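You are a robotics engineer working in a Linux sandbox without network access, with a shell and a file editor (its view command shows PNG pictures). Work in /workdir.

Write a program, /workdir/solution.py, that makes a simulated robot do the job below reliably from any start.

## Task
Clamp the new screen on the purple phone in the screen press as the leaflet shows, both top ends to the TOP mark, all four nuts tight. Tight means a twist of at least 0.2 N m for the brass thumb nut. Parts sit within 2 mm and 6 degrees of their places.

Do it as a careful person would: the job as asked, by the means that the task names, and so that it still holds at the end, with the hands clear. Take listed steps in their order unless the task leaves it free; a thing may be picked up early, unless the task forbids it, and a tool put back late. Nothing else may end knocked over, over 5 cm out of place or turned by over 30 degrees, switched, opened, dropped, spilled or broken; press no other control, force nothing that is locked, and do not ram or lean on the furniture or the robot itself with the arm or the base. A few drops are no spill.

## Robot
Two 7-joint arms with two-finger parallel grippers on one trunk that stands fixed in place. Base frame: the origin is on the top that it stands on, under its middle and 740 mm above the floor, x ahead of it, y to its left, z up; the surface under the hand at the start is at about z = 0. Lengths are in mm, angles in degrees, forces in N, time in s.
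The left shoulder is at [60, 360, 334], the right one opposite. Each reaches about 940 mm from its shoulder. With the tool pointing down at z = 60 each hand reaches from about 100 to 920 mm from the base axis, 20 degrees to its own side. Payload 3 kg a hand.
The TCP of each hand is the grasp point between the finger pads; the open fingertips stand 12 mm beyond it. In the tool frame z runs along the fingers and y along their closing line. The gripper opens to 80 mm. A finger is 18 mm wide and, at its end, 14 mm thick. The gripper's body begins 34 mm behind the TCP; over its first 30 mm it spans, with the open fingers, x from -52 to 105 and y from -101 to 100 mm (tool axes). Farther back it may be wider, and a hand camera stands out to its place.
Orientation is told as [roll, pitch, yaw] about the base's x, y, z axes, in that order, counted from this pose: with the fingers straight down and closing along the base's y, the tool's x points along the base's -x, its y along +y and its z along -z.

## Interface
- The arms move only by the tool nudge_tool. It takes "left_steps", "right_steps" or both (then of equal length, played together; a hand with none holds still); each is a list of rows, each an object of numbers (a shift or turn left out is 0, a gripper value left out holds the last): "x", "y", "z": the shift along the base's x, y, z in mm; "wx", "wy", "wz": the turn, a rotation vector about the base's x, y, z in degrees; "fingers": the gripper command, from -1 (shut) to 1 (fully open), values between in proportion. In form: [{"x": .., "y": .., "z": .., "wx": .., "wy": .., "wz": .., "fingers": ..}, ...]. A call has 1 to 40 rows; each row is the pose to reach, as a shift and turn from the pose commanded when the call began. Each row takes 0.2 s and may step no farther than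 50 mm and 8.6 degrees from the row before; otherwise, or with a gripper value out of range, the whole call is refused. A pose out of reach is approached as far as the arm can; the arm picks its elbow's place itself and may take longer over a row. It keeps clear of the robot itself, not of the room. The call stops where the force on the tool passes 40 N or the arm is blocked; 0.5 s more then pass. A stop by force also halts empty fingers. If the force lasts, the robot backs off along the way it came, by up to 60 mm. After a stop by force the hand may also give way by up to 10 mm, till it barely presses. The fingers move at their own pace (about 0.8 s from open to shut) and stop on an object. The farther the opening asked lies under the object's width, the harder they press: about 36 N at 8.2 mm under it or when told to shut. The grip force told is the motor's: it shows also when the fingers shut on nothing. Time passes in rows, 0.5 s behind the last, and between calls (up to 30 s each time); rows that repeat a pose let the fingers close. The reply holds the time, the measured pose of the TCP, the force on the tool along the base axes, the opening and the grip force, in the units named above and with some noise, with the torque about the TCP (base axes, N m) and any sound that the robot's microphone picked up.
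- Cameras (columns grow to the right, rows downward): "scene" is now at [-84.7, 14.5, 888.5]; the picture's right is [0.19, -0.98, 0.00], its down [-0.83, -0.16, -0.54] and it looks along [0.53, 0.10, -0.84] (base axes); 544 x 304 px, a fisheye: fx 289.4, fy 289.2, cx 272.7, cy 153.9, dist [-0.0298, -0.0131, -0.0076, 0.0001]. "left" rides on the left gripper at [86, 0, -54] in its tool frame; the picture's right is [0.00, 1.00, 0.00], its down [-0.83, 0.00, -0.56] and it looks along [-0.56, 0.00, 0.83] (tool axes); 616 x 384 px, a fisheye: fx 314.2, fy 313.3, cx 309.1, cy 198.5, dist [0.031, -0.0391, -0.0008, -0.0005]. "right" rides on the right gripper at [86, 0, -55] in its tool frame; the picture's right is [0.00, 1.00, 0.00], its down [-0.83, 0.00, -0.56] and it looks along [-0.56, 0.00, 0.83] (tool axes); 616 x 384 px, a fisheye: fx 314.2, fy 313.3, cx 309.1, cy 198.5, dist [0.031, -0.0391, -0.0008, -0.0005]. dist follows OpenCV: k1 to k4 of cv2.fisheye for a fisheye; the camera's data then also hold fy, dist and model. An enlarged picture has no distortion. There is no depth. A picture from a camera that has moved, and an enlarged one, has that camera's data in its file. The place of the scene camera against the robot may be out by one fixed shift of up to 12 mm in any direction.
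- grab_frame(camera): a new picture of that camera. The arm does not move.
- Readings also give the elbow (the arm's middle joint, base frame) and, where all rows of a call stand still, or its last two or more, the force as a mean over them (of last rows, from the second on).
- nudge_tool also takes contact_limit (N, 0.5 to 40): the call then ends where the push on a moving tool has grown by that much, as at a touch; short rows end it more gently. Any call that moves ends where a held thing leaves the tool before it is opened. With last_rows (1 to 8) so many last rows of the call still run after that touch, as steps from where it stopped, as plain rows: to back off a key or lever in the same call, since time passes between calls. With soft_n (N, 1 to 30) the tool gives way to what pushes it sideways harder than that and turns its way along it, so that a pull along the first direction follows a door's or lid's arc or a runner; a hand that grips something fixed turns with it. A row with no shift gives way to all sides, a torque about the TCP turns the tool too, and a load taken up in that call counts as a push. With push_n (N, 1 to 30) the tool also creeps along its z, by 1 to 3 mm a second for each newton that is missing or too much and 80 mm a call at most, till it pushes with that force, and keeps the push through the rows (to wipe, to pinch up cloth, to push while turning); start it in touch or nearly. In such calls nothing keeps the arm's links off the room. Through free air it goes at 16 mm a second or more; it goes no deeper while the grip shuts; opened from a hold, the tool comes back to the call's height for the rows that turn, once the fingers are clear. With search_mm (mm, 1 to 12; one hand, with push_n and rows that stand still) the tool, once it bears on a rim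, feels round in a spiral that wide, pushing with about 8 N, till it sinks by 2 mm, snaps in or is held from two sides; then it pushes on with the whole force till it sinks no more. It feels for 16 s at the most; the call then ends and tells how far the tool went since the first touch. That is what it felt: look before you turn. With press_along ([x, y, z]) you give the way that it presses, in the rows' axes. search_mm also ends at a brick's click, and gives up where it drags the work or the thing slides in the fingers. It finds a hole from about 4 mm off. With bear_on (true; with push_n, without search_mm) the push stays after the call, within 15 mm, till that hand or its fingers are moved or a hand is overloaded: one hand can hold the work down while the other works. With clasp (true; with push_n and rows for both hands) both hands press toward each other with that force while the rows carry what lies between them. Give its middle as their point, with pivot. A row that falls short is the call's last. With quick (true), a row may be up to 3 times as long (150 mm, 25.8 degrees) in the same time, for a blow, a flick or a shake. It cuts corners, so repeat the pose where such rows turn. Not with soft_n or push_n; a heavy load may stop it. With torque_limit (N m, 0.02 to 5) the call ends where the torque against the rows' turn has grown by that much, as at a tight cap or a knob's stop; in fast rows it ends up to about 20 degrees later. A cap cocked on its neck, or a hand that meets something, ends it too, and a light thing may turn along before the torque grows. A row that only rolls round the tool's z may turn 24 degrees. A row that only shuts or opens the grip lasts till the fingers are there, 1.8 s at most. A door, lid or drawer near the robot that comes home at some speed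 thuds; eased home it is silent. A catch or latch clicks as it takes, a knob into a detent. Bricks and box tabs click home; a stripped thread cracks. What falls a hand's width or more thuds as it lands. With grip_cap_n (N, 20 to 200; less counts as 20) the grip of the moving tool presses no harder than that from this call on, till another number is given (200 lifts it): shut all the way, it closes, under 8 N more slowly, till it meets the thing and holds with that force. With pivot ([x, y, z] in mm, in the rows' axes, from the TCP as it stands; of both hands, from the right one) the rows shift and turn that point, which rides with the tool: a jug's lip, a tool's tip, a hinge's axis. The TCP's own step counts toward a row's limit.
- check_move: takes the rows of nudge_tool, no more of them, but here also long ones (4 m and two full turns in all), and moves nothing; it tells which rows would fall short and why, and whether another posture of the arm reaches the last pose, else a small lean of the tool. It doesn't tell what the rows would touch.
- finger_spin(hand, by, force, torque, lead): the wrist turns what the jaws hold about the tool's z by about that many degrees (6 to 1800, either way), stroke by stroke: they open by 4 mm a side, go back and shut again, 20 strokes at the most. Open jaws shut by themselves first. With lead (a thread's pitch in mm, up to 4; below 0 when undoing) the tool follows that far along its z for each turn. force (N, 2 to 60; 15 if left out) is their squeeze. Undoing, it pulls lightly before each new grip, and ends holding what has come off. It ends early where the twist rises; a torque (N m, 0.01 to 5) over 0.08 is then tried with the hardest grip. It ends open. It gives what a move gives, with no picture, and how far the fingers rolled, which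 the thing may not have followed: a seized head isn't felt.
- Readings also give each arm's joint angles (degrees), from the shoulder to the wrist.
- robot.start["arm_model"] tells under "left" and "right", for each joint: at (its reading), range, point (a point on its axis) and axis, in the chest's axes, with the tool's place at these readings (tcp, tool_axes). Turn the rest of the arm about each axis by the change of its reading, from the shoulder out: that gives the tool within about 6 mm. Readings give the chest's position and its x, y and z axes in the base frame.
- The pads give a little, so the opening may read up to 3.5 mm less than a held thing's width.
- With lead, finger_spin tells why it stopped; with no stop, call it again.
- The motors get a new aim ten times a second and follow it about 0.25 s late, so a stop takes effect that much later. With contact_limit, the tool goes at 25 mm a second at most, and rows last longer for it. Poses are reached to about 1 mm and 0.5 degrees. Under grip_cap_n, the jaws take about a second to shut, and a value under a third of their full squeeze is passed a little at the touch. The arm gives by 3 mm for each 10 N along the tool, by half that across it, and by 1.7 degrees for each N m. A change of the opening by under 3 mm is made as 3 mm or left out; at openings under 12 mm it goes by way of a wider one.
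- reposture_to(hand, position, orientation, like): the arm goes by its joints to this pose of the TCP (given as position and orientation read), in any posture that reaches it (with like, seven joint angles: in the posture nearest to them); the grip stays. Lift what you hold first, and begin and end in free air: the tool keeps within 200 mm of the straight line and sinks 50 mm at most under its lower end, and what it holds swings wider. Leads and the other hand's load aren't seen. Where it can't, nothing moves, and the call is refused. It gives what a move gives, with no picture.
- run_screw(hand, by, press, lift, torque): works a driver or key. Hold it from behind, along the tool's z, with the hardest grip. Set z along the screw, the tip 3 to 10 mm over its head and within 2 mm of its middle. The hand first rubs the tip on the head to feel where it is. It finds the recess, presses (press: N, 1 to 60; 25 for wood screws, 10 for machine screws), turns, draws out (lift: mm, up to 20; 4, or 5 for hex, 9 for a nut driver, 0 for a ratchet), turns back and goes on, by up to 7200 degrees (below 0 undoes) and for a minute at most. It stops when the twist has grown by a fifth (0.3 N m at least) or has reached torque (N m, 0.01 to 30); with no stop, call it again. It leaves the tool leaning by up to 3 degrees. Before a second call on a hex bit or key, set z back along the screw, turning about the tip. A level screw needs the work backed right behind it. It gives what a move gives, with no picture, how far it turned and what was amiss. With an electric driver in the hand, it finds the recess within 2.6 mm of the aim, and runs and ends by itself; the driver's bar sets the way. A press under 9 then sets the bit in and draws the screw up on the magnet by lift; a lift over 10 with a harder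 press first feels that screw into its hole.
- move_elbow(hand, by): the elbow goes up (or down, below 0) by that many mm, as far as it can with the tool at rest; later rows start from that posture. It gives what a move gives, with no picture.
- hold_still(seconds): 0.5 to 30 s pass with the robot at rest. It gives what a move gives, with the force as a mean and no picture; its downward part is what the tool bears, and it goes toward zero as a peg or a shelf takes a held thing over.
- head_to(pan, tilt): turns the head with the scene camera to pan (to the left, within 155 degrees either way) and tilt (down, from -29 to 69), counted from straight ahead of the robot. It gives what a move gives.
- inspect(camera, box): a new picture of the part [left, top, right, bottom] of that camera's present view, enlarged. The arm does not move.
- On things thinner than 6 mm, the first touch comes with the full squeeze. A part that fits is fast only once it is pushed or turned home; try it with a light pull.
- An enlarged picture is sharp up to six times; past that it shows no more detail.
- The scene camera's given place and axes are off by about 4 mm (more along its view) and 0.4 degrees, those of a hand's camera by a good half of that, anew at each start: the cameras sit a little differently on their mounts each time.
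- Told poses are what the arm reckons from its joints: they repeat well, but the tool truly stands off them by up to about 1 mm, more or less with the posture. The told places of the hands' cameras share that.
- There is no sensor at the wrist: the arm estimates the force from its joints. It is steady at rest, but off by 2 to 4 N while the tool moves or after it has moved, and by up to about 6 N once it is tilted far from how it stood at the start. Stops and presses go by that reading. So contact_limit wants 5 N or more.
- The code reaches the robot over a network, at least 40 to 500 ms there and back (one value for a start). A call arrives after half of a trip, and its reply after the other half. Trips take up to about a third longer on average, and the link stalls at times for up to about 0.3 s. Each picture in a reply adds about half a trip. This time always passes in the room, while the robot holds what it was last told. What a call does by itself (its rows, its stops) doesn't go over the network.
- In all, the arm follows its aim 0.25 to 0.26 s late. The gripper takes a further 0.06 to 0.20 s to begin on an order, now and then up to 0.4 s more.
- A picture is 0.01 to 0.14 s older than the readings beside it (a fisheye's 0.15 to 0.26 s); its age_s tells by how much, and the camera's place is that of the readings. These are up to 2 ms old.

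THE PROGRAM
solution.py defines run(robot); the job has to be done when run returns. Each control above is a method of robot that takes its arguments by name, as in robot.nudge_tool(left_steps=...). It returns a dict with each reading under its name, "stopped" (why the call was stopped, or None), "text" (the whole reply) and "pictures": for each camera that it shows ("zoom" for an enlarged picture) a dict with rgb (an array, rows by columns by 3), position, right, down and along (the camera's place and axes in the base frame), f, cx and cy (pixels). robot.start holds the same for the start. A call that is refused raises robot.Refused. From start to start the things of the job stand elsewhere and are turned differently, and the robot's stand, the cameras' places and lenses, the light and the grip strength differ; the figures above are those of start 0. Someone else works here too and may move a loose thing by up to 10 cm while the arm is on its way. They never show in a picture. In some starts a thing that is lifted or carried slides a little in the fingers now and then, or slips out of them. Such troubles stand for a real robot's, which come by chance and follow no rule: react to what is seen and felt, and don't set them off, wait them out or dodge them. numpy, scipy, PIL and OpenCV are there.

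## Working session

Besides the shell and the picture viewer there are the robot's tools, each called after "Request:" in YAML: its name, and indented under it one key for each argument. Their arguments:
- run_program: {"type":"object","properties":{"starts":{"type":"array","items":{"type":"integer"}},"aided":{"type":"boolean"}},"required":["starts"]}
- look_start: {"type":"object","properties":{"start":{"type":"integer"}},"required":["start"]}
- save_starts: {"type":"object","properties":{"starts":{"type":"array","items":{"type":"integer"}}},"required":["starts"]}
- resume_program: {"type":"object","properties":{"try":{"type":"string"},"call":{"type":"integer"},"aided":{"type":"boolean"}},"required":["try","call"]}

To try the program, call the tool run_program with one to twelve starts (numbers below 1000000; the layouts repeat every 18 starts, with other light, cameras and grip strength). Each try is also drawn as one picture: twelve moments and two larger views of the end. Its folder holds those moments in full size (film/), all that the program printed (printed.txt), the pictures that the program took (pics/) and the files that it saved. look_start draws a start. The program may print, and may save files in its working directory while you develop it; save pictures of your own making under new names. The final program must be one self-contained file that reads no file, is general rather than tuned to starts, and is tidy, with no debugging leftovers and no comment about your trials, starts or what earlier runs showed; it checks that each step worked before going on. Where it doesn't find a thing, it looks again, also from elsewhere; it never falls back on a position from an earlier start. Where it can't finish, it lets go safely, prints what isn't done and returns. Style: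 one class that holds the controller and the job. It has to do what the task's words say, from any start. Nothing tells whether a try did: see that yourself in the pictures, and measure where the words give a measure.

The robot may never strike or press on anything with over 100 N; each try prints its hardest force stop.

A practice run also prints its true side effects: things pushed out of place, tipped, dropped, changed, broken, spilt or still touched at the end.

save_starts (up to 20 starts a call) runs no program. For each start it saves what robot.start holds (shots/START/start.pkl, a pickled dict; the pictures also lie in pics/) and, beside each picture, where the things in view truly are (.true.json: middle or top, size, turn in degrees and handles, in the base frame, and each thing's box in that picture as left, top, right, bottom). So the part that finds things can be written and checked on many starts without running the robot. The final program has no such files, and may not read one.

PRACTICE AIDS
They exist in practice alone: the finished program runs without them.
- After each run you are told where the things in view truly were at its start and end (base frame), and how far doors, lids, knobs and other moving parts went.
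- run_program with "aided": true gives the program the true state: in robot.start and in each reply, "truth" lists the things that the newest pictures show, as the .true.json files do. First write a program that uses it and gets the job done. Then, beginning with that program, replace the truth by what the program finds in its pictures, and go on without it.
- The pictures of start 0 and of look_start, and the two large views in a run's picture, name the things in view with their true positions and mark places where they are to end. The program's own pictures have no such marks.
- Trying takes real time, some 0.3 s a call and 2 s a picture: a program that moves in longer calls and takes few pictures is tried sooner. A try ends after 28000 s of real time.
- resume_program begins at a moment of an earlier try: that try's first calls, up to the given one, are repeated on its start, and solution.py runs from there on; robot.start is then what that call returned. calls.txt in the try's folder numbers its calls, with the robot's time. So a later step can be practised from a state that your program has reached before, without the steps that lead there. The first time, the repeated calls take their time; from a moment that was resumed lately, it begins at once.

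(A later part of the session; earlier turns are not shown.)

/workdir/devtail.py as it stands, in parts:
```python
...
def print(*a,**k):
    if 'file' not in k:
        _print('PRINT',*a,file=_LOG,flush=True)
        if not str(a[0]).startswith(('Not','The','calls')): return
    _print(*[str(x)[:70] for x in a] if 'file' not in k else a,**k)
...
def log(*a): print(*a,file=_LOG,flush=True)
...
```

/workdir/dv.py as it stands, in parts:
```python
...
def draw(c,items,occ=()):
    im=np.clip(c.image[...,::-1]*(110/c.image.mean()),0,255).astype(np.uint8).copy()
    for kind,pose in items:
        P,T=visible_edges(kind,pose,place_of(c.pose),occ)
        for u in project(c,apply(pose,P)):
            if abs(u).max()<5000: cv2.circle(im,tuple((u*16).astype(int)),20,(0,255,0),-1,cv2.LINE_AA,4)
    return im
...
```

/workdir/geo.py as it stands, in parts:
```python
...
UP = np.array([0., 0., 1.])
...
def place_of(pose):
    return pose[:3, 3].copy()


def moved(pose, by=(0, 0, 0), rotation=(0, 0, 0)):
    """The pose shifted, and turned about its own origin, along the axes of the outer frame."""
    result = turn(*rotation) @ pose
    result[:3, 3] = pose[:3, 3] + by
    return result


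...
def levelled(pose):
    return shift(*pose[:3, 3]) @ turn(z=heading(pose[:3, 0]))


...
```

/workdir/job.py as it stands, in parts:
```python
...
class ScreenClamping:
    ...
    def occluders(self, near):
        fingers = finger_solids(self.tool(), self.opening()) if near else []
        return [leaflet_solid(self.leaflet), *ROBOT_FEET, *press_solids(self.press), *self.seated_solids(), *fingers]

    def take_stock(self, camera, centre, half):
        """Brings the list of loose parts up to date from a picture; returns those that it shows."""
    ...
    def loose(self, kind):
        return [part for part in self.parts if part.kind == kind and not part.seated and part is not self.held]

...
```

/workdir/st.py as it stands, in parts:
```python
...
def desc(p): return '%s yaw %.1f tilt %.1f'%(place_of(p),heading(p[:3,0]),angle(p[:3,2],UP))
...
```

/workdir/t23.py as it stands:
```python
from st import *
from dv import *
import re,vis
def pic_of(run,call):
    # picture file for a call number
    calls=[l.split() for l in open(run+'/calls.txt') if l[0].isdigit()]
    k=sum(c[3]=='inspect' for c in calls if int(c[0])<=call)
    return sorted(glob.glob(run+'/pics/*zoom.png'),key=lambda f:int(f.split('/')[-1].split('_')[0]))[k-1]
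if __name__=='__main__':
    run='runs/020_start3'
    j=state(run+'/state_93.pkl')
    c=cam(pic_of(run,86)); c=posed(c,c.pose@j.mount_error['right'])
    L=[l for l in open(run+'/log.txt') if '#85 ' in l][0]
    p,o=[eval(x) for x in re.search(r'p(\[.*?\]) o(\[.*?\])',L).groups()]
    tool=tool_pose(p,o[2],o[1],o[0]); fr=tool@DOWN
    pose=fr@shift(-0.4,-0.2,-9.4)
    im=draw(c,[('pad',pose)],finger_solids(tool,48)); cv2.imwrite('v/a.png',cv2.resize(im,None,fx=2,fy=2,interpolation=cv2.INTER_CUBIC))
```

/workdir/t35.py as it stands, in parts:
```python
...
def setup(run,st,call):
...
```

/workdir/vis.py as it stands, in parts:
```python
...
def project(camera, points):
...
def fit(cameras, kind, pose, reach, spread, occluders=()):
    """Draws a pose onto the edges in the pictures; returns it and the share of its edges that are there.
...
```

```bash
cd /workdir && sed -n 776,783p runs/025_start17/log.txt | cut -c1-200; grep -n "=====" runs/025_start17/log.txt | sed -n 19,24p; cat > t45.py <<'EOF'
from t35 import *
import re
def at_line(run,line):
    L=open(run+'/log.txt').read().split('\n')
    call=[int(m.group(1)) for l in L[:line] for m in [re.match(r"   #(\d+) inspect",l)] if m][-1]
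    st=max(int(f.split('_')[-1][:-4]) for f in glob.glob(run+'/state_*.pkl') if int(f.split('_')[-1][:-4])<=call)
    return (*setup(run,st,call),call)
if __name__=='__main__':
  ims=[]
  for run,line in (('runs/025_start17',790),('runs/025_start7',531),('runs/025_start10',466)):
    j,c,call=at_line(run,line)
    print([place_of(r[0]).round().tolist() for r in j.ribs])
    p=min(j.loose('washer'),key=lambda p:np.linalg.norm(project(c,place_of(p.pose))-np.array(c.image.shape[1::-1])/2)); 
    P=j.take_stock(c,place_of(p.pose),78); print([(p.kind,desc(p.pose),p.score) for p in P])
    q=[p for p in P if p.kind=='washer'][0].pose; fl=moved(levelled(q),UP*(4.5-q[2,3]))
    r=fit([c],'washer',fl,1.5,(3,3,1,.1,.1,1),j.occluders(True)); print('flat',desc(r[0]),r[1])
    im=draw(c,[('washer',q)],j.occluders(True)); u=project(c,place_of(q)).astype(int); ims.append(cv2.resize(im[max(u[1]-130,0):u[1]+130,max(u[0]-130,0):u[0]+130],(440,440)))
  cv2.imwrite('v/a.png',np.hstack(ims))
EOF
python t45.py; for r in 022 024 025; do grep -h "PLAN True washer direct" runs/${r}_start*/log.txt | sed 's/.*pick \[ *[-0-9.]* *[-0-9.]* *\([0-9]*\).*put.*/\1/' | sort | uniq -c | tr '\n' ' '; echo; done
```

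```text
   #565 t933 nudge_tool l  p[226.5, -283.4, 93.1] o[0.0, 19.8, -15.0] F[-1.5, 1.1, -1.7] w79.9 g0 el[213, 120, 494] q7=58 q4=89 q3=27
   #566 inspect {'camera': 'left', 'box': [198, 67, 418, 287]}
STOCK 0.2s 
     nut [ 173.02 -256.73   10.5 ] yaw -74.9 tilt 0.0 0.98 TRUE [315.0, -117.0, 11.0] yaw -29.0 tilt 0 
     washer [ 194.42 -274.62    4.76] yaw 136.1 tilt 11.9 0.97 TRUE [195.0, -275.0, 5.0] yaw -166.0 tilt 180
PRINT-ish DRAG washer [ 194.42 -274.62    4.76] yaw 136.1 tilt 11.9
PRINT there is no way to take the washer
===== recover call 566
763:===== g ['washer', array([38., 52.])] call 550
783:===== recover call 566
792:===== recover call 571
801:===== recover call 576
810:===== recover call 581
819:===== recover call 586
[[223.0, 310.0, 5.0], [223.0, 231.0, 5.0], [307.0, 310.0, 5.0], [307.0, 231.0, 5.0], [277.0, -230.0, 5.0], [276.0, -275.0, 5.0], [216.0, -230.0, 5.0], [216.0, -275.0, 5.0]]
[('nut', '[ 172.67 -256.72   10.5 ] yaw -87.8 tilt 0.0', np.float64(0.9809758842912142)), ('washer', '[ 193.89 -274.53    5.88] yaw 135.3 tilt 12.1', np.float64(0.9725129823743529))]
flat [ 193.95 -274.5     4.55] yaw 135.3 tilt 0.0 0.8489777665351655
[[274.0, 209.0, 5.0], [274.0, 130.0, 5.0], [359.0, 209.0, 5.0], [359.0, 130.0, 5.0], [329.0, -329.0, 5.0], [269.0, -329.0, 5.0], [269.0, -374.0, 5.0], [329.0, -374.0, 5.0], [349.0, -243.0, 5.0]]
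[('washer', '[ 346.03 -246.38    4.5 ] yaw 68.4 tilt 0.0', np.float64(1.0533427483547926))]
flat [ 346.12 -246.35    4.62] yaw 68.4 tilt 0.0 0.9622036298398796
[[274.0, 260.0, 5.0], [274.0, 181.0, 5.0], [359.0, 260.0, 5.0], [359.0, 181.0, 5.0], [328.0, -324.0, 5.0], [328.0, -279.0, 5.0], [268.0, -279.0, 5.0], [268.0, -324.0, 5.0]]
[]
     44 21 
      3 16       2 21      21 23       3 28 
     11 16       2 20       3 21      27 23 Traceback (most recent call last):
  File "/workdir/t45.py", line 15, in <module>
    q=[p for p in P if p.kind=='washer'][0].pose; fl=moved(levelled(q),UP*(4.5-q[2,3]))
      ~~~~~~~~~~~~~~~~~~~~~~~~~~~~~~~~~~^^^
IndexError: list index out of range
```

View /workdir/v/a.png

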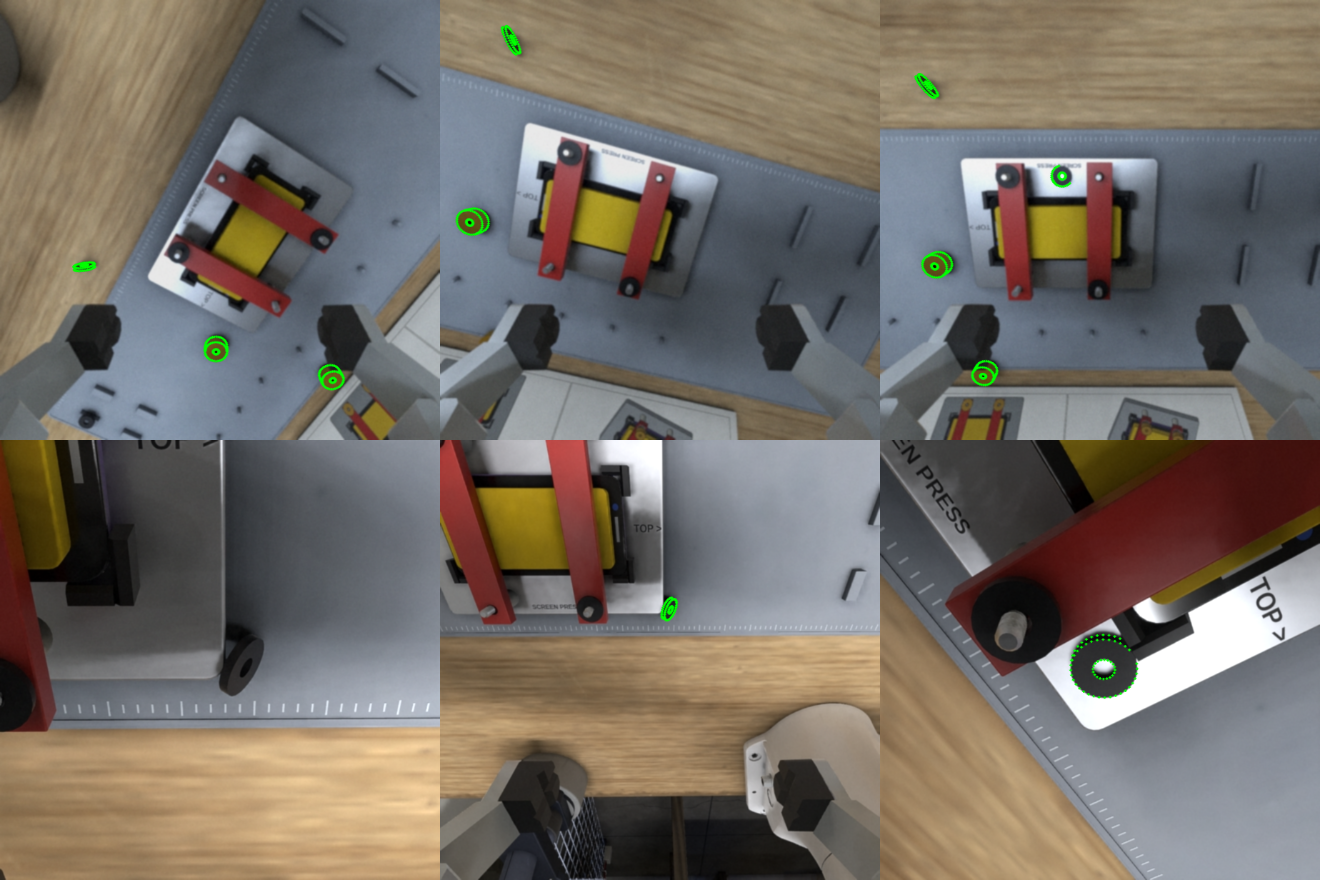

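```bash
cd /workdir && wc -l geo.py vis.py job.py build.py devtail.py stress.py && cat build.py && cat geo.py
```

```text
   207 geo.py
   483 vis.py
  1051 job.py
     6 build.py
    98 devtail.py
    41 stress.py
  1886 total
import sys
def body(f): return ''.join(l for l in open(f) if not l.startswith(('from geo import','from vis import')))
s=open('geo.py').read().rstrip()+'\n\n\n'+body('vis.py').rstrip()+'\n\n\n'+body('job.py')
for f in sys.argv[1:]: s+='\n\n'+open(f).read()
open('solution.py','w').write(s)
compile(s,'solution.py','exec'); print(len(s.splitlines()),'lines')
"""Clamps a new screen on the phone in the screen press, in the order of the leaflet.

Lengths are in mm and angles in degrees. A pose is a 4x4 matrix. A solid is a prism with rounded
corners: (pose, half sizes, corner radius). A part's own frame lies at its middle, x along its length
(toward its top end) and z up. The press's frame lies on the middle of its bed, x toward the TOP mark.
"""
import contextlib
import functools
import heapq
import itertools
from types import SimpleNamespace

import cv2
import numpy as np
from scipy.optimize import least_squares, linprog
from scipy.spatial.transform import Rotation

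# ---------------------------------------------------------------------------------------- dimensions

# Length, width, height and corner radius.
SIZE = {'phone': (132, 64, 8, 9), 'screen': (132, 64, 2, 9), 'pad': (116, 50, 10, 4), 'bar': (128, 22, 10, 0),
        'sleeve': (14, 14, 22, 7), 'washer': (20, 20, 3, 10), 'nut': (26, 26, 15, 13), 'squeezed pad': (116, 48, 10, 4)}
BORE = {'sleeve': 3.5, 'washer': 3.3, 'nut': 3.3, 'bar': 3.5}
# The middle and the half sizes of the phone's battery, board and chip, and of the screen's label.
MARKINGS = {'phone': [((-11.7, 0), 35, 25), ((43, 0), 14, 25), ((43, -9), 8, 11)], 'screen': [((48, 0), 7, 15)]}
ROUND = ('sleeve', 'washer', 'nut')
NUT_HEAD, THREAD_RUN, PITCH, TORQUE = 10, 6.3, 1, 0.3
MAT_TOP, BED_TOP, PLATE_TOP, GUIDE_TOP, STUD_TOP = 3, 16.5, -1.5, 12, 43
STUDS = ((38, -52), (-38, 52), (-38, -52), (38, 52))
PEGS, PEG_TOP = [(x, 130) for x in (-90, -30, 30, 90)] + [(x, 115) for x in (150, 202, 254, 306)], 12
# The ribs on which the flat parts are laid out: their places along the part, and their half sizes.
RIBS, RIB_TOP = {'phone': ((-39.5, 39.5), 3.5, 24), 'screen': ((-39.5, 39.5), 3.5, 24), 'washer': ((0,), 4.5, 12.5)}, 10
LEAFLET_WIDTH, LEAFLET_SLOPE = 420, 57

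# ------------------------------------------------------------------------------------------ geometry

UP = np.array([0., 0., 1.])


def shift(x=0., y=0., z=0.):
    pose = np.eye(4)
    pose[:3, 3] = x, y, z
    return pose


def turn(x=0., y=0., z=0.):
    """The pose of a rotation vector."""
    pose = np.eye(4)
    pose[:3, :3] = cv2.Rodrigues(np.radians([float(x), float(y), float(z)]))[0]
    return pose


def inverse(pose):
    result = np.eye(4)
    result[:3, :3] = pose[:3, :3].T
    result[:3, 3] = -pose[:3, 3] @ pose[:3, :3]
    return result


def apply(pose, points):
    return np.asarray(points, float) @ pose[:3, :3].T + pose[:3, 3]


def place_of(pose):
    return pose[:3, 3].copy()


def moved(pose, by=(0, 0, 0), rotation=(0, 0, 0)):
    """The pose shifted, and turned about its own origin, along the axes of the outer frame."""
    result = turn(*rotation) @ pose
    result[:3, 3] = pose[:3, 3] + by
    return result


def rotation_between(start, end):
    return Rotation.from_matrix(end[:3, :3] @ start[:3, :3].T).as_rotvec(degrees=True)


def unit(vectors):
    vectors = np.asarray(vectors, float)
    return vectors / np.maximum(np.linalg.norm(vectors, axis=-1, keepdims=True), 1e-9)


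def angle(a, b):
    return float(np.degrees(np.arccos(np.clip(unit(a) @ unit(b), -1, 1))))


def heading(vector):
    return float(np.degrees(np.arctan2(vector[1], vector[0])))


def wrap(degrees):
    return (degrees + 180) % 360 - 180


def box(xs, ys, zs, radius=0, pose=np.eye(4)):
    """The solid that spans three ranges in the frame of pose."""
    ranges = np.array([xs, ys, zs], float)
    return pose @ shift(*ranges.mean(1)), np.abs(ranges[:, 1] - ranges[:, 0]) / 2, radius


def part_solid(kind, pose):
    return pose, np.array(SIZE[kind][:3]) / 2, SIZE[kind][3]


def distance(solid, points):
    """Signed distance of points from a solid."""
    pose, half, radius = solid
    over = np.abs((points - pose[:3, 3]) @ pose[:3, :3]) - half
    x, y, z = over[..., 0] + radius, over[..., 1] + radius, over[..., 2]
    side = np.hypot(np.maximum(x, 0), np.maximum(y, 0)) + np.minimum(np.maximum(x, y), 0) - radius
    return np.hypot(np.maximum(side, 0), np.maximum(z, 0)) + np.minimum(np.maximum(side, z), 0)


def extent(solid):
    """The half sizes of the upright box round a solid."""
    return np.abs(solid[0][:3, :3]) @ solid[1]


def top_of(solid):
    return solid[0][2, 3] + extent(solid)[2]


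def hidden(points, eye, solids):
    """Which points a solid hides from the eye."""
    sight = points[:, None] + unit(eye - points)[:, None] * np.r_[2:30:1.5, 30:130:3][:, None]
    low, high = sight.min((0, 1), initial=np.inf), sight.max((0, 1), initial=-np.inf)
    result = np.zeros(len(points), bool)
    for solid in solids:
        if (np.abs(place_of(solid[0]) - np.clip(place_of(solid[0]), low, high)) < extent(solid)).all():
            result |= (distance(solid, sight) < 0).any(1)
    return result


def height_span(kind, pose):
    """The lowest and the highest z of a part."""
    half, along = np.array(SIZE[kind][:3]) / 2, np.abs(pose[2, :3])
    reach = half[0] * np.hypot(*along[:2]) + half[2] * along[2] if kind in ROUND else half @ along
    return pose[2, 3] - reach, pose[2, 3] + reach


def grid(xs, ys, zs, radius):
    return np.array(list(itertools.product(xs, ys, zs, [radius])), float)


def part_balls(kind, pose):
    length, width, height, _ = SIZE[kind]
    radius = min(height / 2, 5)
    balls = grid(*[np.linspace(radius - s / 2, s / 2 - radius, int(s / 8) + 2) for s in (length, width, height)], radius)
    return np.c_[apply(pose, balls[:, :3]), balls[:, 3]]


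def clearance(poses, balls, solids):
    """The least gap between the balls, at any of the poses, and the solids."""
    points = np.concatenate([apply(pose, balls[:, :3]) for pose in poses])
    radii, gap = np.tile(balls[:, 3], len(poses)), 15.
    for solid in solids:
        near = (np.abs(points - place_of(solid[0])) < extent(solid) + 40).all(1)
        if near.any():
            gap = min(gap, (distance(solid, points[near]) - radii[near]).min())
    return gap


def settled(kind, pose, solids):
    """A flat part as it would lie on the solids that are under it."""
    half = np.array(SIZE[kind][:3]) / 2
    spots = apply(pose, list(itertools.product(*[np.linspace(1 - s, s - 1, int(s)) for s in half[:2]], [0])))
    spots = spots[distance(part_solid(kind, pose), spots) < -0.9]
    heights = np.zeros(len(spots))
    for solid in solids:
        under = (distance(solid, spots * (1, 1, 0) + UP * solid[0][2, 3]) < 0) & (spots[:, 2] + 8 > top_of(solid))
        heights = np.maximum(heights, under * top_of(solid))
    height, *slope = linprog((1, 0, 0), -np.c_[np.ones(len(spots)), spots[:, :2] - pose[:2, 3]], -heights, bounds=(None, None)).x
    normal = unit(UP - np.r_[slope, 0])
    return moved(pose, UP * (height + half[2] / normal[2] - pose[2, 3]), np.degrees(np.cross(pose[:3, 2], normal)))


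def press_solids(pose):
    solids = [box((-95, 95), (-67.5, 67.5), (-BED_TOP, PLATE_TOP), 5, pose)]
    for x, y in STUDS:
        i, j = np.sign(x), np.sign(y)
        solids += [box((x - 3, x + 3), (y - 3, y + 3), (0, STUD_TOP), 3, pose),
                   box((66.3 * i, 71.3 * i), (20.5 * j, 37.3 * j), (0, GUIDE_TOP), 0, pose),
                   box((54.5 * i, 71.3 * i), (32.3 * j, 37.3 * j), (0, GUIDE_TOP), 0, pose)]
    return solids


def mat_solid(press):
    return box((-335, 335), (-100, 178), (-BED_TOP, MAT_TOP - BED_TOP), 5, press)


def peg_solids(press):
    return [box((x - 3, x + 3), (y - 3, y + 3), (-BED_TOP, PEG_TOP - BED_TOP), 3, press) for x, y in PEGS]


def leaflet_solid(pose):
    return box((-4, 8), (-LEAFLET_WIDTH / 2, LEAFLET_WIDTH / 2), (0, 315), 0, pose @ turn(y=90 - LEAFLET_SLOPE))


def levelled(pose):
    return shift(*pose[:3, 3]) @ turn(z=heading(pose[:3, 0]))


# The foot and the bracket of the post that carries the head, and the feet of the arms; then what stands on them.
ROBOT_FEET = [box((-52, 52), (-52, 52), (0, 55), 52), box((-95, 78), (-33, 33), (75, 125)),
              *[box((-95, 150), (y - 110, y + 110), (0, 50), 50) for y in (-360, 360)]]
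ROBOT_UPRIGHTS = [box((-95, 35), (-38, 38), (0, 700)), *[box((-20, 140), (y - 80, y + 80), (0, 420), 80) for y in (-360, 360)]]
```

```bash
cd /workdir && cat vis.py | sed -n 1,260p
```

```text
from geo import *
# -------------------------------------------------------------------------------------------- vision


def make_camera(picture):
    """A picture with its lens and its pose (x right, y down, z along the view)."""
    pose = shift(*picture['position'])
    pose[:3, :3] = Rotation.from_matrix(np.array([picture[k] for k in ('right', 'down', 'along')]).T).as_matrix()
    return SimpleNamespace(pose=pose, focus=np.array([picture['f'], picture.get('fy', picture['f'])]),
                           centre=np.array([picture['cx'], picture['cy']]), fisheye=picture.get('dist'),
                           image=cv2.GaussianBlur(np.asarray(picture['rgb'], np.float32), (0, 0), 0.8))


def posed(camera, pose):
    return SimpleNamespace(**{**vars(camera), 'pose': pose})


def project(camera, points):
    local = (np.asarray(points, float) - camera.pose[:3, 3]) @ camera.pose[:3, :3]
    if camera.fisheye is None:
        scale = 1 / np.maximum(local[..., 2], 1e-3)
    else:
        radius = np.hypot(local[..., 0], local[..., 1])
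        theta = np.arctan2(radius, local[..., 2])
        scale = theta * np.polyval(np.r_[camera.fisheye[::-1], 1], np.minimum(theta, 1.3) ** 2) / np.maximum(radius, 1e-9)
    return local[..., :2] * scale[..., None] * camera.focus + camera.centre


def in_picture(camera, pixels, margin=2):
    return ((pixels >= margin) & (pixels <= np.array(camera.image.shape[1::-1]) - 1 - margin)).all(-1)


def in_view(camera, place, occluders):
    return in_picture(camera, project(camera, place), 40) and not hidden(place[None], place_of(camera.pose), occluders)[0]


def sample(camera, pixels):
    pixels = pixels.astype(np.float32)
    return cv2.remap(camera.image, pixels[..., 0], pixels[..., 1], cv2.INTER_LINEAR, borderMode=cv2.BORDER_REPLICATE)


def drop_to(eye, points, z):
    """Where the lines of sight through the points meet the height z."""
    return eye + (points - eye) * ((z - eye[2]) / (points[..., 2:] - eye[2]))


def top_view(camera, centre, half, step):
    """The picture laid onto the level plane through centre: rows along x, columns along y."""
    i, j = np.ceil(np.asarray(half) / step * np.ones(2)).astype(int)
    xs, ys = np.meshgrid(np.arange(-i, i + 1) * step, np.arange(-j, j + 1) * step, indexing='ij')
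    points = np.stack([xs, ys, np.zeros_like(xs)], -1) + centre
    pixels = project(camera, points)
    blur = 0.35 * step * camera.focus[0] / np.linalg.norm(camera.pose[:3, 3] - centre)
    if blur > 0.8:
        camera = SimpleNamespace(image=cv2.GaussianBlur(camera.image, (0, 0), blur))
    return sample(camera, pixels), points, in_picture(camera, pixels)


def colour_mask(colour, image):
    red, green, blue = np.moveaxis(image + 3, -1, 0)
    if colour == 'red':
        return (red > 1.6 * green) & (red > 1.55 * blue) & (blue > 0.6 * green)
    if colour == 'yellow':
        return ((blue < 0.46 * green) | (green > 225) & (blue < 0.8 * green)) & (red < 1.75 * green) & (red > 0.9 * green)
    if colour == 'purple':
        return (blue > 1.35 * green) & (red > 1.08 * green)
    if colour == 'green':
        return (green > 1.4 * red) & (green > 1.12 * blue)
    return np.max([red, green, blue], 0) < 1.42 * np.min([red, green, blue], 0)


COLOUR = {'phone': 'purple', 'screen': 'grey', 'pad': 'yellow', 'bar': 'red', 'sleeve': 'grey', 'washer': 'grey',
          'nut': 'yellow', 'squeezed pad': 'yellow'}
SEEN, SURE = 0.5, 0.66  # the least score of a fit that counts, and of one that is acted on
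NEAR, FAR = (10, 10, 3, 6, 6, 5), (10, 10, 2, 1, 1, 5)  # how freely a resting part is fitted, from a hand and from the head
YAWS = np.arange(-5, 6, 2.5)


# An edge model has a row for each sample: its point, its tangent, and the normals of the wall and the cap that meet there.
def line(start, end, count, wall=(0, 0, 0), cap=UP):
    start, end = np.array(start, float), np.array(end, float)
    points = start + (np.arange(count)[:, None] + 0.5) / count * (end - start)
    return np.stack(np.broadcast_arrays(points, unit(end - start), np.array(wall, float), np.array(cap, float)), 1)


def circle(radius, z, count, cap=1, wall=1, x=0., y=0.):
    around = (np.arange(count) + 0.5) * 2 * np.pi / count
    out = np.stack([np.cos(around), np.sin(around), np.zeros(count)], 1)
    return np.stack(np.broadcast_arrays(out * radius + (x, y, z), np.cross(UP, out), out * wall, UP * cap), 1)


def rectangle(half_x, half_y, z, corner, counts, cap=1, middle=(0, 0)):
    x, y = half_x - corner, half_y - corner
    edges = np.concatenate([edge for s in (-1, 1) for edge in (
        line((-x, s * half_y, z), (x, s * half_y, z), counts[0], (0, s, 0), UP * cap),
        line((s * half_x, -y, z), (s * half_x, y, z), counts[1], (s, 0, 0), UP * cap))])
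    edges[:, 0, :2] += middle
    return edges


def edge_model(kind):
    """The sharp edges of a thing, and its cylinders (x, y, radius, lower z, upper z)."""
    if kind == 'leaflet':
        half, rise = LEAFLET_WIDTH / 2, 110 * np.array([np.cos(np.radians(LEAFLET_SLOPE)), 0, np.sin(np.radians(LEAFLET_SLOPE))])
        return np.concatenate([line((0, -half, 0), (0, half, 0), 30)]
                              + [line((0, y, 0), rise + (0, y, 0), 18) for y in (-half, half)]), []
    if kind == 'press':
        edges = [rectangle(59, 26, 0, 2, (20, 10)), rectangle(94.5, 67.4, PLATE_TOP, 8, (16, 12))]
        for x, y in STUDS:
            i, j = np.sign(x), np.sign(y)
            edges += [circle(2, STUD_TOP, 8, x=x, y=y),
                      line((71.3 * i, 36.5 * j, GUIDE_TOP), (71.3 * i, 21.5 * j, GUIDE_TOP), 5, cap=(-i, 0, 0)),
                      line((70.5 * i, 37.2 * j, GUIDE_TOP), (55.5 * i, 37.2 * j, GUIDE_TOP), 5, cap=(0, -j, 0)),
                      line((71.3 * i, 36.5 * j, PLATE_TOP), (71.3 * i, 21.5 * j, PLATE_TOP), 5, cap=(i, 0, 0)),
                      line((70.5 * i, 37.2 * j, PLATE_TOP), (55.5 * i, 37.2 * j, PLATE_TOP), 5, cap=(0, j, 0))]
        return np.concatenate(edges), [(x, y, 2.97, 12, 41) for x, y in STUDS]
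    if kind == 'loaded press':  # with its bars on
        (edges, cylinders), bar = edge_model('press'), edge_model('bar')[0] @ turn(z=-90)[:3, :3]
        return np.concatenate([edges] + [bar + np.outer((1, 0, 0, 0), (x, 0, PLATE_TOP + 27)) for x in (-38, 38)]), cylinders
    length, width, height, corner = SIZE[kind]
    top = height / 2
    if kind in ROUND:
        radius = corner * {'nut': 0.98, 'sleeve': 1.005, 'washer': 0.995}[kind]
        bottom = top - NUT_HEAD if kind == 'nut' else -top
        edges = [circle(radius, top, 36), circle(radius, bottom, 36, -1),
                 circle(BORE[kind], top, 20, 1, 0), circle(BORE[kind], -top, 20, -1, 0)]
        return np.concatenate(edges), [] if kind == 'washer' else [(0, 0, radius, bottom, top)]
    rim = top - (kind == 'phone')  # the phone's edges are bevelled
    edges = [rectangle(length / 2, width / 2, rim * cap, corner + 1, (20, 8), cap) for cap in (1, -1)]
    edges += [rectangle(x, y, top, 1.5, (int(x / 3), int(y / 1.5)), middle=middle) for middle, x, y in MARKINGS.get(kind, ())]
    if kind == 'bar':
        edges += [circle(BORE[kind], top * cap, 12, cap, 0, x) for cap in (1, -1) for x in (-52, 52)]
    return np.concatenate(edges), []


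EDGES = {kind: edge_model(kind) for kind in (*SIZE, 'press', 'loaded press', 'leaflet')}


def visible_edges(kind, pose, eye, occluders=()):
    """Points and tangents, in the thing's frame, of the edges that the eye sees."""
    edges, cylinders = EDGES[kind]
    local_eye = apply(inverse(pose), eye)
    facing = np.einsum('nkj,nj->nk', edges[:, 2:], unit(local_eye - edges[:, 0]))
    seen = [edges[facing.max(1) > np.where(edges[:, 2].any(1), 0, 0.12)]]
    for x, y, radius, low, high in cylinders:
        toward = (local_eye - (x, y, 0)) * (1, 1, 0)
        if np.linalg.norm(toward) > 0.2 * np.linalg.norm(local_eye):
            lean = radius / np.linalg.norm(toward)
            for side in (-1, 1):
                foot = (x, y, 0) + radius * (lean * unit(toward) + side * np.sqrt(1 - lean ** 2) * np.cross(UP, unit(toward)))
                seen.append(line(foot + UP * low, foot + UP * high, 16 if kind == 'sleeve' else 8))
    seen = np.concatenate(seen)
    seen = seen[~hidden(apply(pose, seen[:, 0]), eye, occluders)]
    return seen[:, 0], seen[:, 1]


def match_edges(camera, pose, points, tangents, reach):
    """For each edge sample the picture's edge across it: pixel, normal and strength (0 where there is none)."""
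    pixels = project(camera, apply(pose, points))
    along = unit(project(camera, apply(pose, points + 0.1 * tangents)) - pixels)
    normals = along[:, ::-1] * (-1, 1)
    offsets = np.arange(-np.ceil(reach) - 1, np.ceil(reach) + 1.1, 0.5)
    across = pixels[:, None] + offsets[:, None] * normals[:, None]
    profile = np.mean([sample(camera, across + k * along[:, None]) for k in (-2, -1, 0, 1, 2)], 0)
    contrast = np.linalg.norm(profile[:, 4:] - profile[:, :-4], axis=2) / np.sqrt(profile[:, 2:-2].mean(2) + 10)
    before, here, after = contrast[:, :-2], contrast[:, 1:-1], contrast[:, 2:]
    nearness = np.exp(-(offsets[3:-3] / reach) ** 2 * 1.5)
    merit = np.where((here >= before) & (here > after) & (here > 0.35), here / (here + 1.2) * nearness, 0)
    rows, best = np.arange(len(points)), merit.argmax(1)
    before, here, after = before[rows, best], here[rows, best], after[rows, best]
    offset = offsets[best + 3] + 0.25 * (before - after) / np.minimum(before - 2 * here + after, -1e-6)
    strength = np.where((merit[rows, best] > 0) & in_picture(camera, pixels, 4), np.minimum(here / 1.0, 1), 0)
    return pixels + normals * np.clip(offset, -reach, reach)[:, None], normals, strength


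def fit(cameras, kind, pose, reach, spread, occluders=()):
    """Draws a pose onto the edges in the pictures; returns it and the share of its edges that are there.

    reach is how far off the edges may be, spread how far the pose may be: along and about x, y and z.
    """
    start, stiffness = pose, 1 / np.asarray(spread, float) ** 2
    scales = [camera.focus[0] / np.linalg.norm(place_of(camera.pose) - place_of(pose)) for camera in cameras]
    score = 0
    for share in (1, 0.7, 0.5, 0.3, 0.15, 0):
        if share in (1, 0.5, 0.15):
            models = [visible_edges(kind, pose, place_of(camera.pose), occluders) for camera in cameras]
        found = [(camera, points, max(2.5, share * reach * scale), *match_edges(camera, pose, points, tangents, max(2.5, share * reach * scale)))
                 for camera, scale, (points, tangents) in zip(cameras, scales, models) if len(points)]
        if not found:
            return start, 0

        def errors(trial):
            return np.concatenate([((project(c, apply(trial, p)) - q) * n).sum(1) for c, p, _, q, n, _ in found])

        strength = np.concatenate([f[5] for f in found])
        tolerance = np.concatenate([np.full(len(f[1]), f[2] / 3) for f in found])
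        for _ in range(3):
            error = errors(pose)
            slope = np.stack([errors(moved(pose, d[:3], d[3:])) - error for d in np.eye(6) * 0.01], 1) / 0.01
            weight = strength / (1 + (error / tolerance) ** 2) / (2 * tolerance) ** 2
            drift = np.r_[place_of(pose) - place_of(start), rotation_between(start, pose)]
            step = -np.linalg.solve(slope.T @ (slope * weight[:, None]) + np.diag(stiffness),
                                    slope.T @ (weight * error) + stiffness * drift)
            pose = moved(pose, step[:3], step[3:])
        framed = np.concatenate([in_picture(f[0], f[3], 4) for f in found])
        slack = np.concatenate([np.full(len(f[1]), max(1.0, 0.3 * scale)) for f, scale in zip(found, scales)])
        score = (strength * np.exp(-0.5 * (errors(pose) / slack) ** 2)).sum() / max(framed.sum(), 0.6 * len(framed), 25)
    return pose, float(score)


def slide_templates(camera, kind, poses, radius, step, occluders=()):
    """Slides each pose level through the picture, by up to radius; returns (merit, best place), the best first."""
    eye = place_of(camera.pose)
    centre = np.mean([place_of(pose) for pose in poses], 0)
    templates = []
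    for pose in poses:
        points, tangents = visible_edges(kind, pose, eye, occluders)
        flat = drop_to(eye, apply(pose, points), centre[2])
        along = drop_to(eye, apply(pose, points + 0.1 * tangents), centre[2]) - flat
        bins = np.round(np.arctan2(along[:, 0], -along[:, 1]) / np.pi * 8).astype(int) % 8
        templates.append((np.round((flat - centre)[:, :2] / step).astype(int), bins))
    slide = int(np.ceil(radius / step))
    half = min(max(np.abs(cells).max(initial=0) for cells, _ in templates), 300) + slide + 1
    image, _, valid = top_view(camera, centre, half * step, step)
    middle = image.shape[0] // 2
    image = np.sqrt(image + 10)
    by_x, by_y = cv2.Sobel(image, -1, 0, 1), cv2.Sobel(image, -1, 1, 0)
    total = np.sqrt((by_x ** 2 + by_y ** 2).sum(2)) + 1e-6
    response = []
    for direction in np.arange(8) * np.pi / 8:
        part = np.linalg.norm(by_x * np.cos(direction) + by_y * np.sin(direction), axis=2)
        edge = (part / total) ** 8 * total ** 2 / (total ** 2 + 2.5 ** 2) * valid
        response.append(cv2.GaussianBlur(cv2.dilate(edge.astype(np.float32), np.ones((3, 3))), (0, 0), 0.7))
    results = []
    for pose, (cells, bins) in zip(poses, templates):
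        merit = np.zeros((2 * slide + 1,) * 2, np.float32)
        for (i, j), k in zip(cells + middle, bins):
            if slide <= min(i, j) and max(i, j) + slide < image.shape[0]:
                merit += response[k][i - slide:i + slide + 1, j - slide:j + slide + 1]
        best = np.array(np.unravel_index(merit.argmax(), merit.shape)) - slide
        results.append((merit.max() / max(len(cells), 25), shift(*best * step * (eye[2] - pose[2, 3]) / (eye[2] - centre[2])) @ pose))
    return sorted(results, key=lambda result: -result[0])


def colour_share(camera, kind, pose, occluders=()):
    """How much of a part's upper side has the part's colours."""
    def share(colour, points, otherwise=0):
        points = apply(pose, list(points))
        pixels = project(camera, points)
        seen = in_picture(camera, pixels) & ~hidden(points, eye, occluders)
        return colour_mask(colour, sample(camera, pixels[None])[0])[seen].mean() if seen.any() else otherwise

    half, eye = np.array(SIZE[kind][:3]) / 2, place_of(camera.pose)
    ring = circle(1, 0, 24)[:, 0]
    if kind in ROUND:
        return share(COLOUR[kind], half * (0.75 * ring + UP * np.sign(apply(inverse(pose), eye)[2]) * (0.3 if kind == 'nut' else 0.6)))
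    if kind == 'phone':
        return min(1, 2 * share('purple', itertools.product((-56, -53, 53, 56), np.linspace(-20, 20, 6), [3])))
    if kind == 'screen':
        label = share('green', itertools.product((43, 48, 53), np.linspace(-13, 13, 7), [1]), 1)
```

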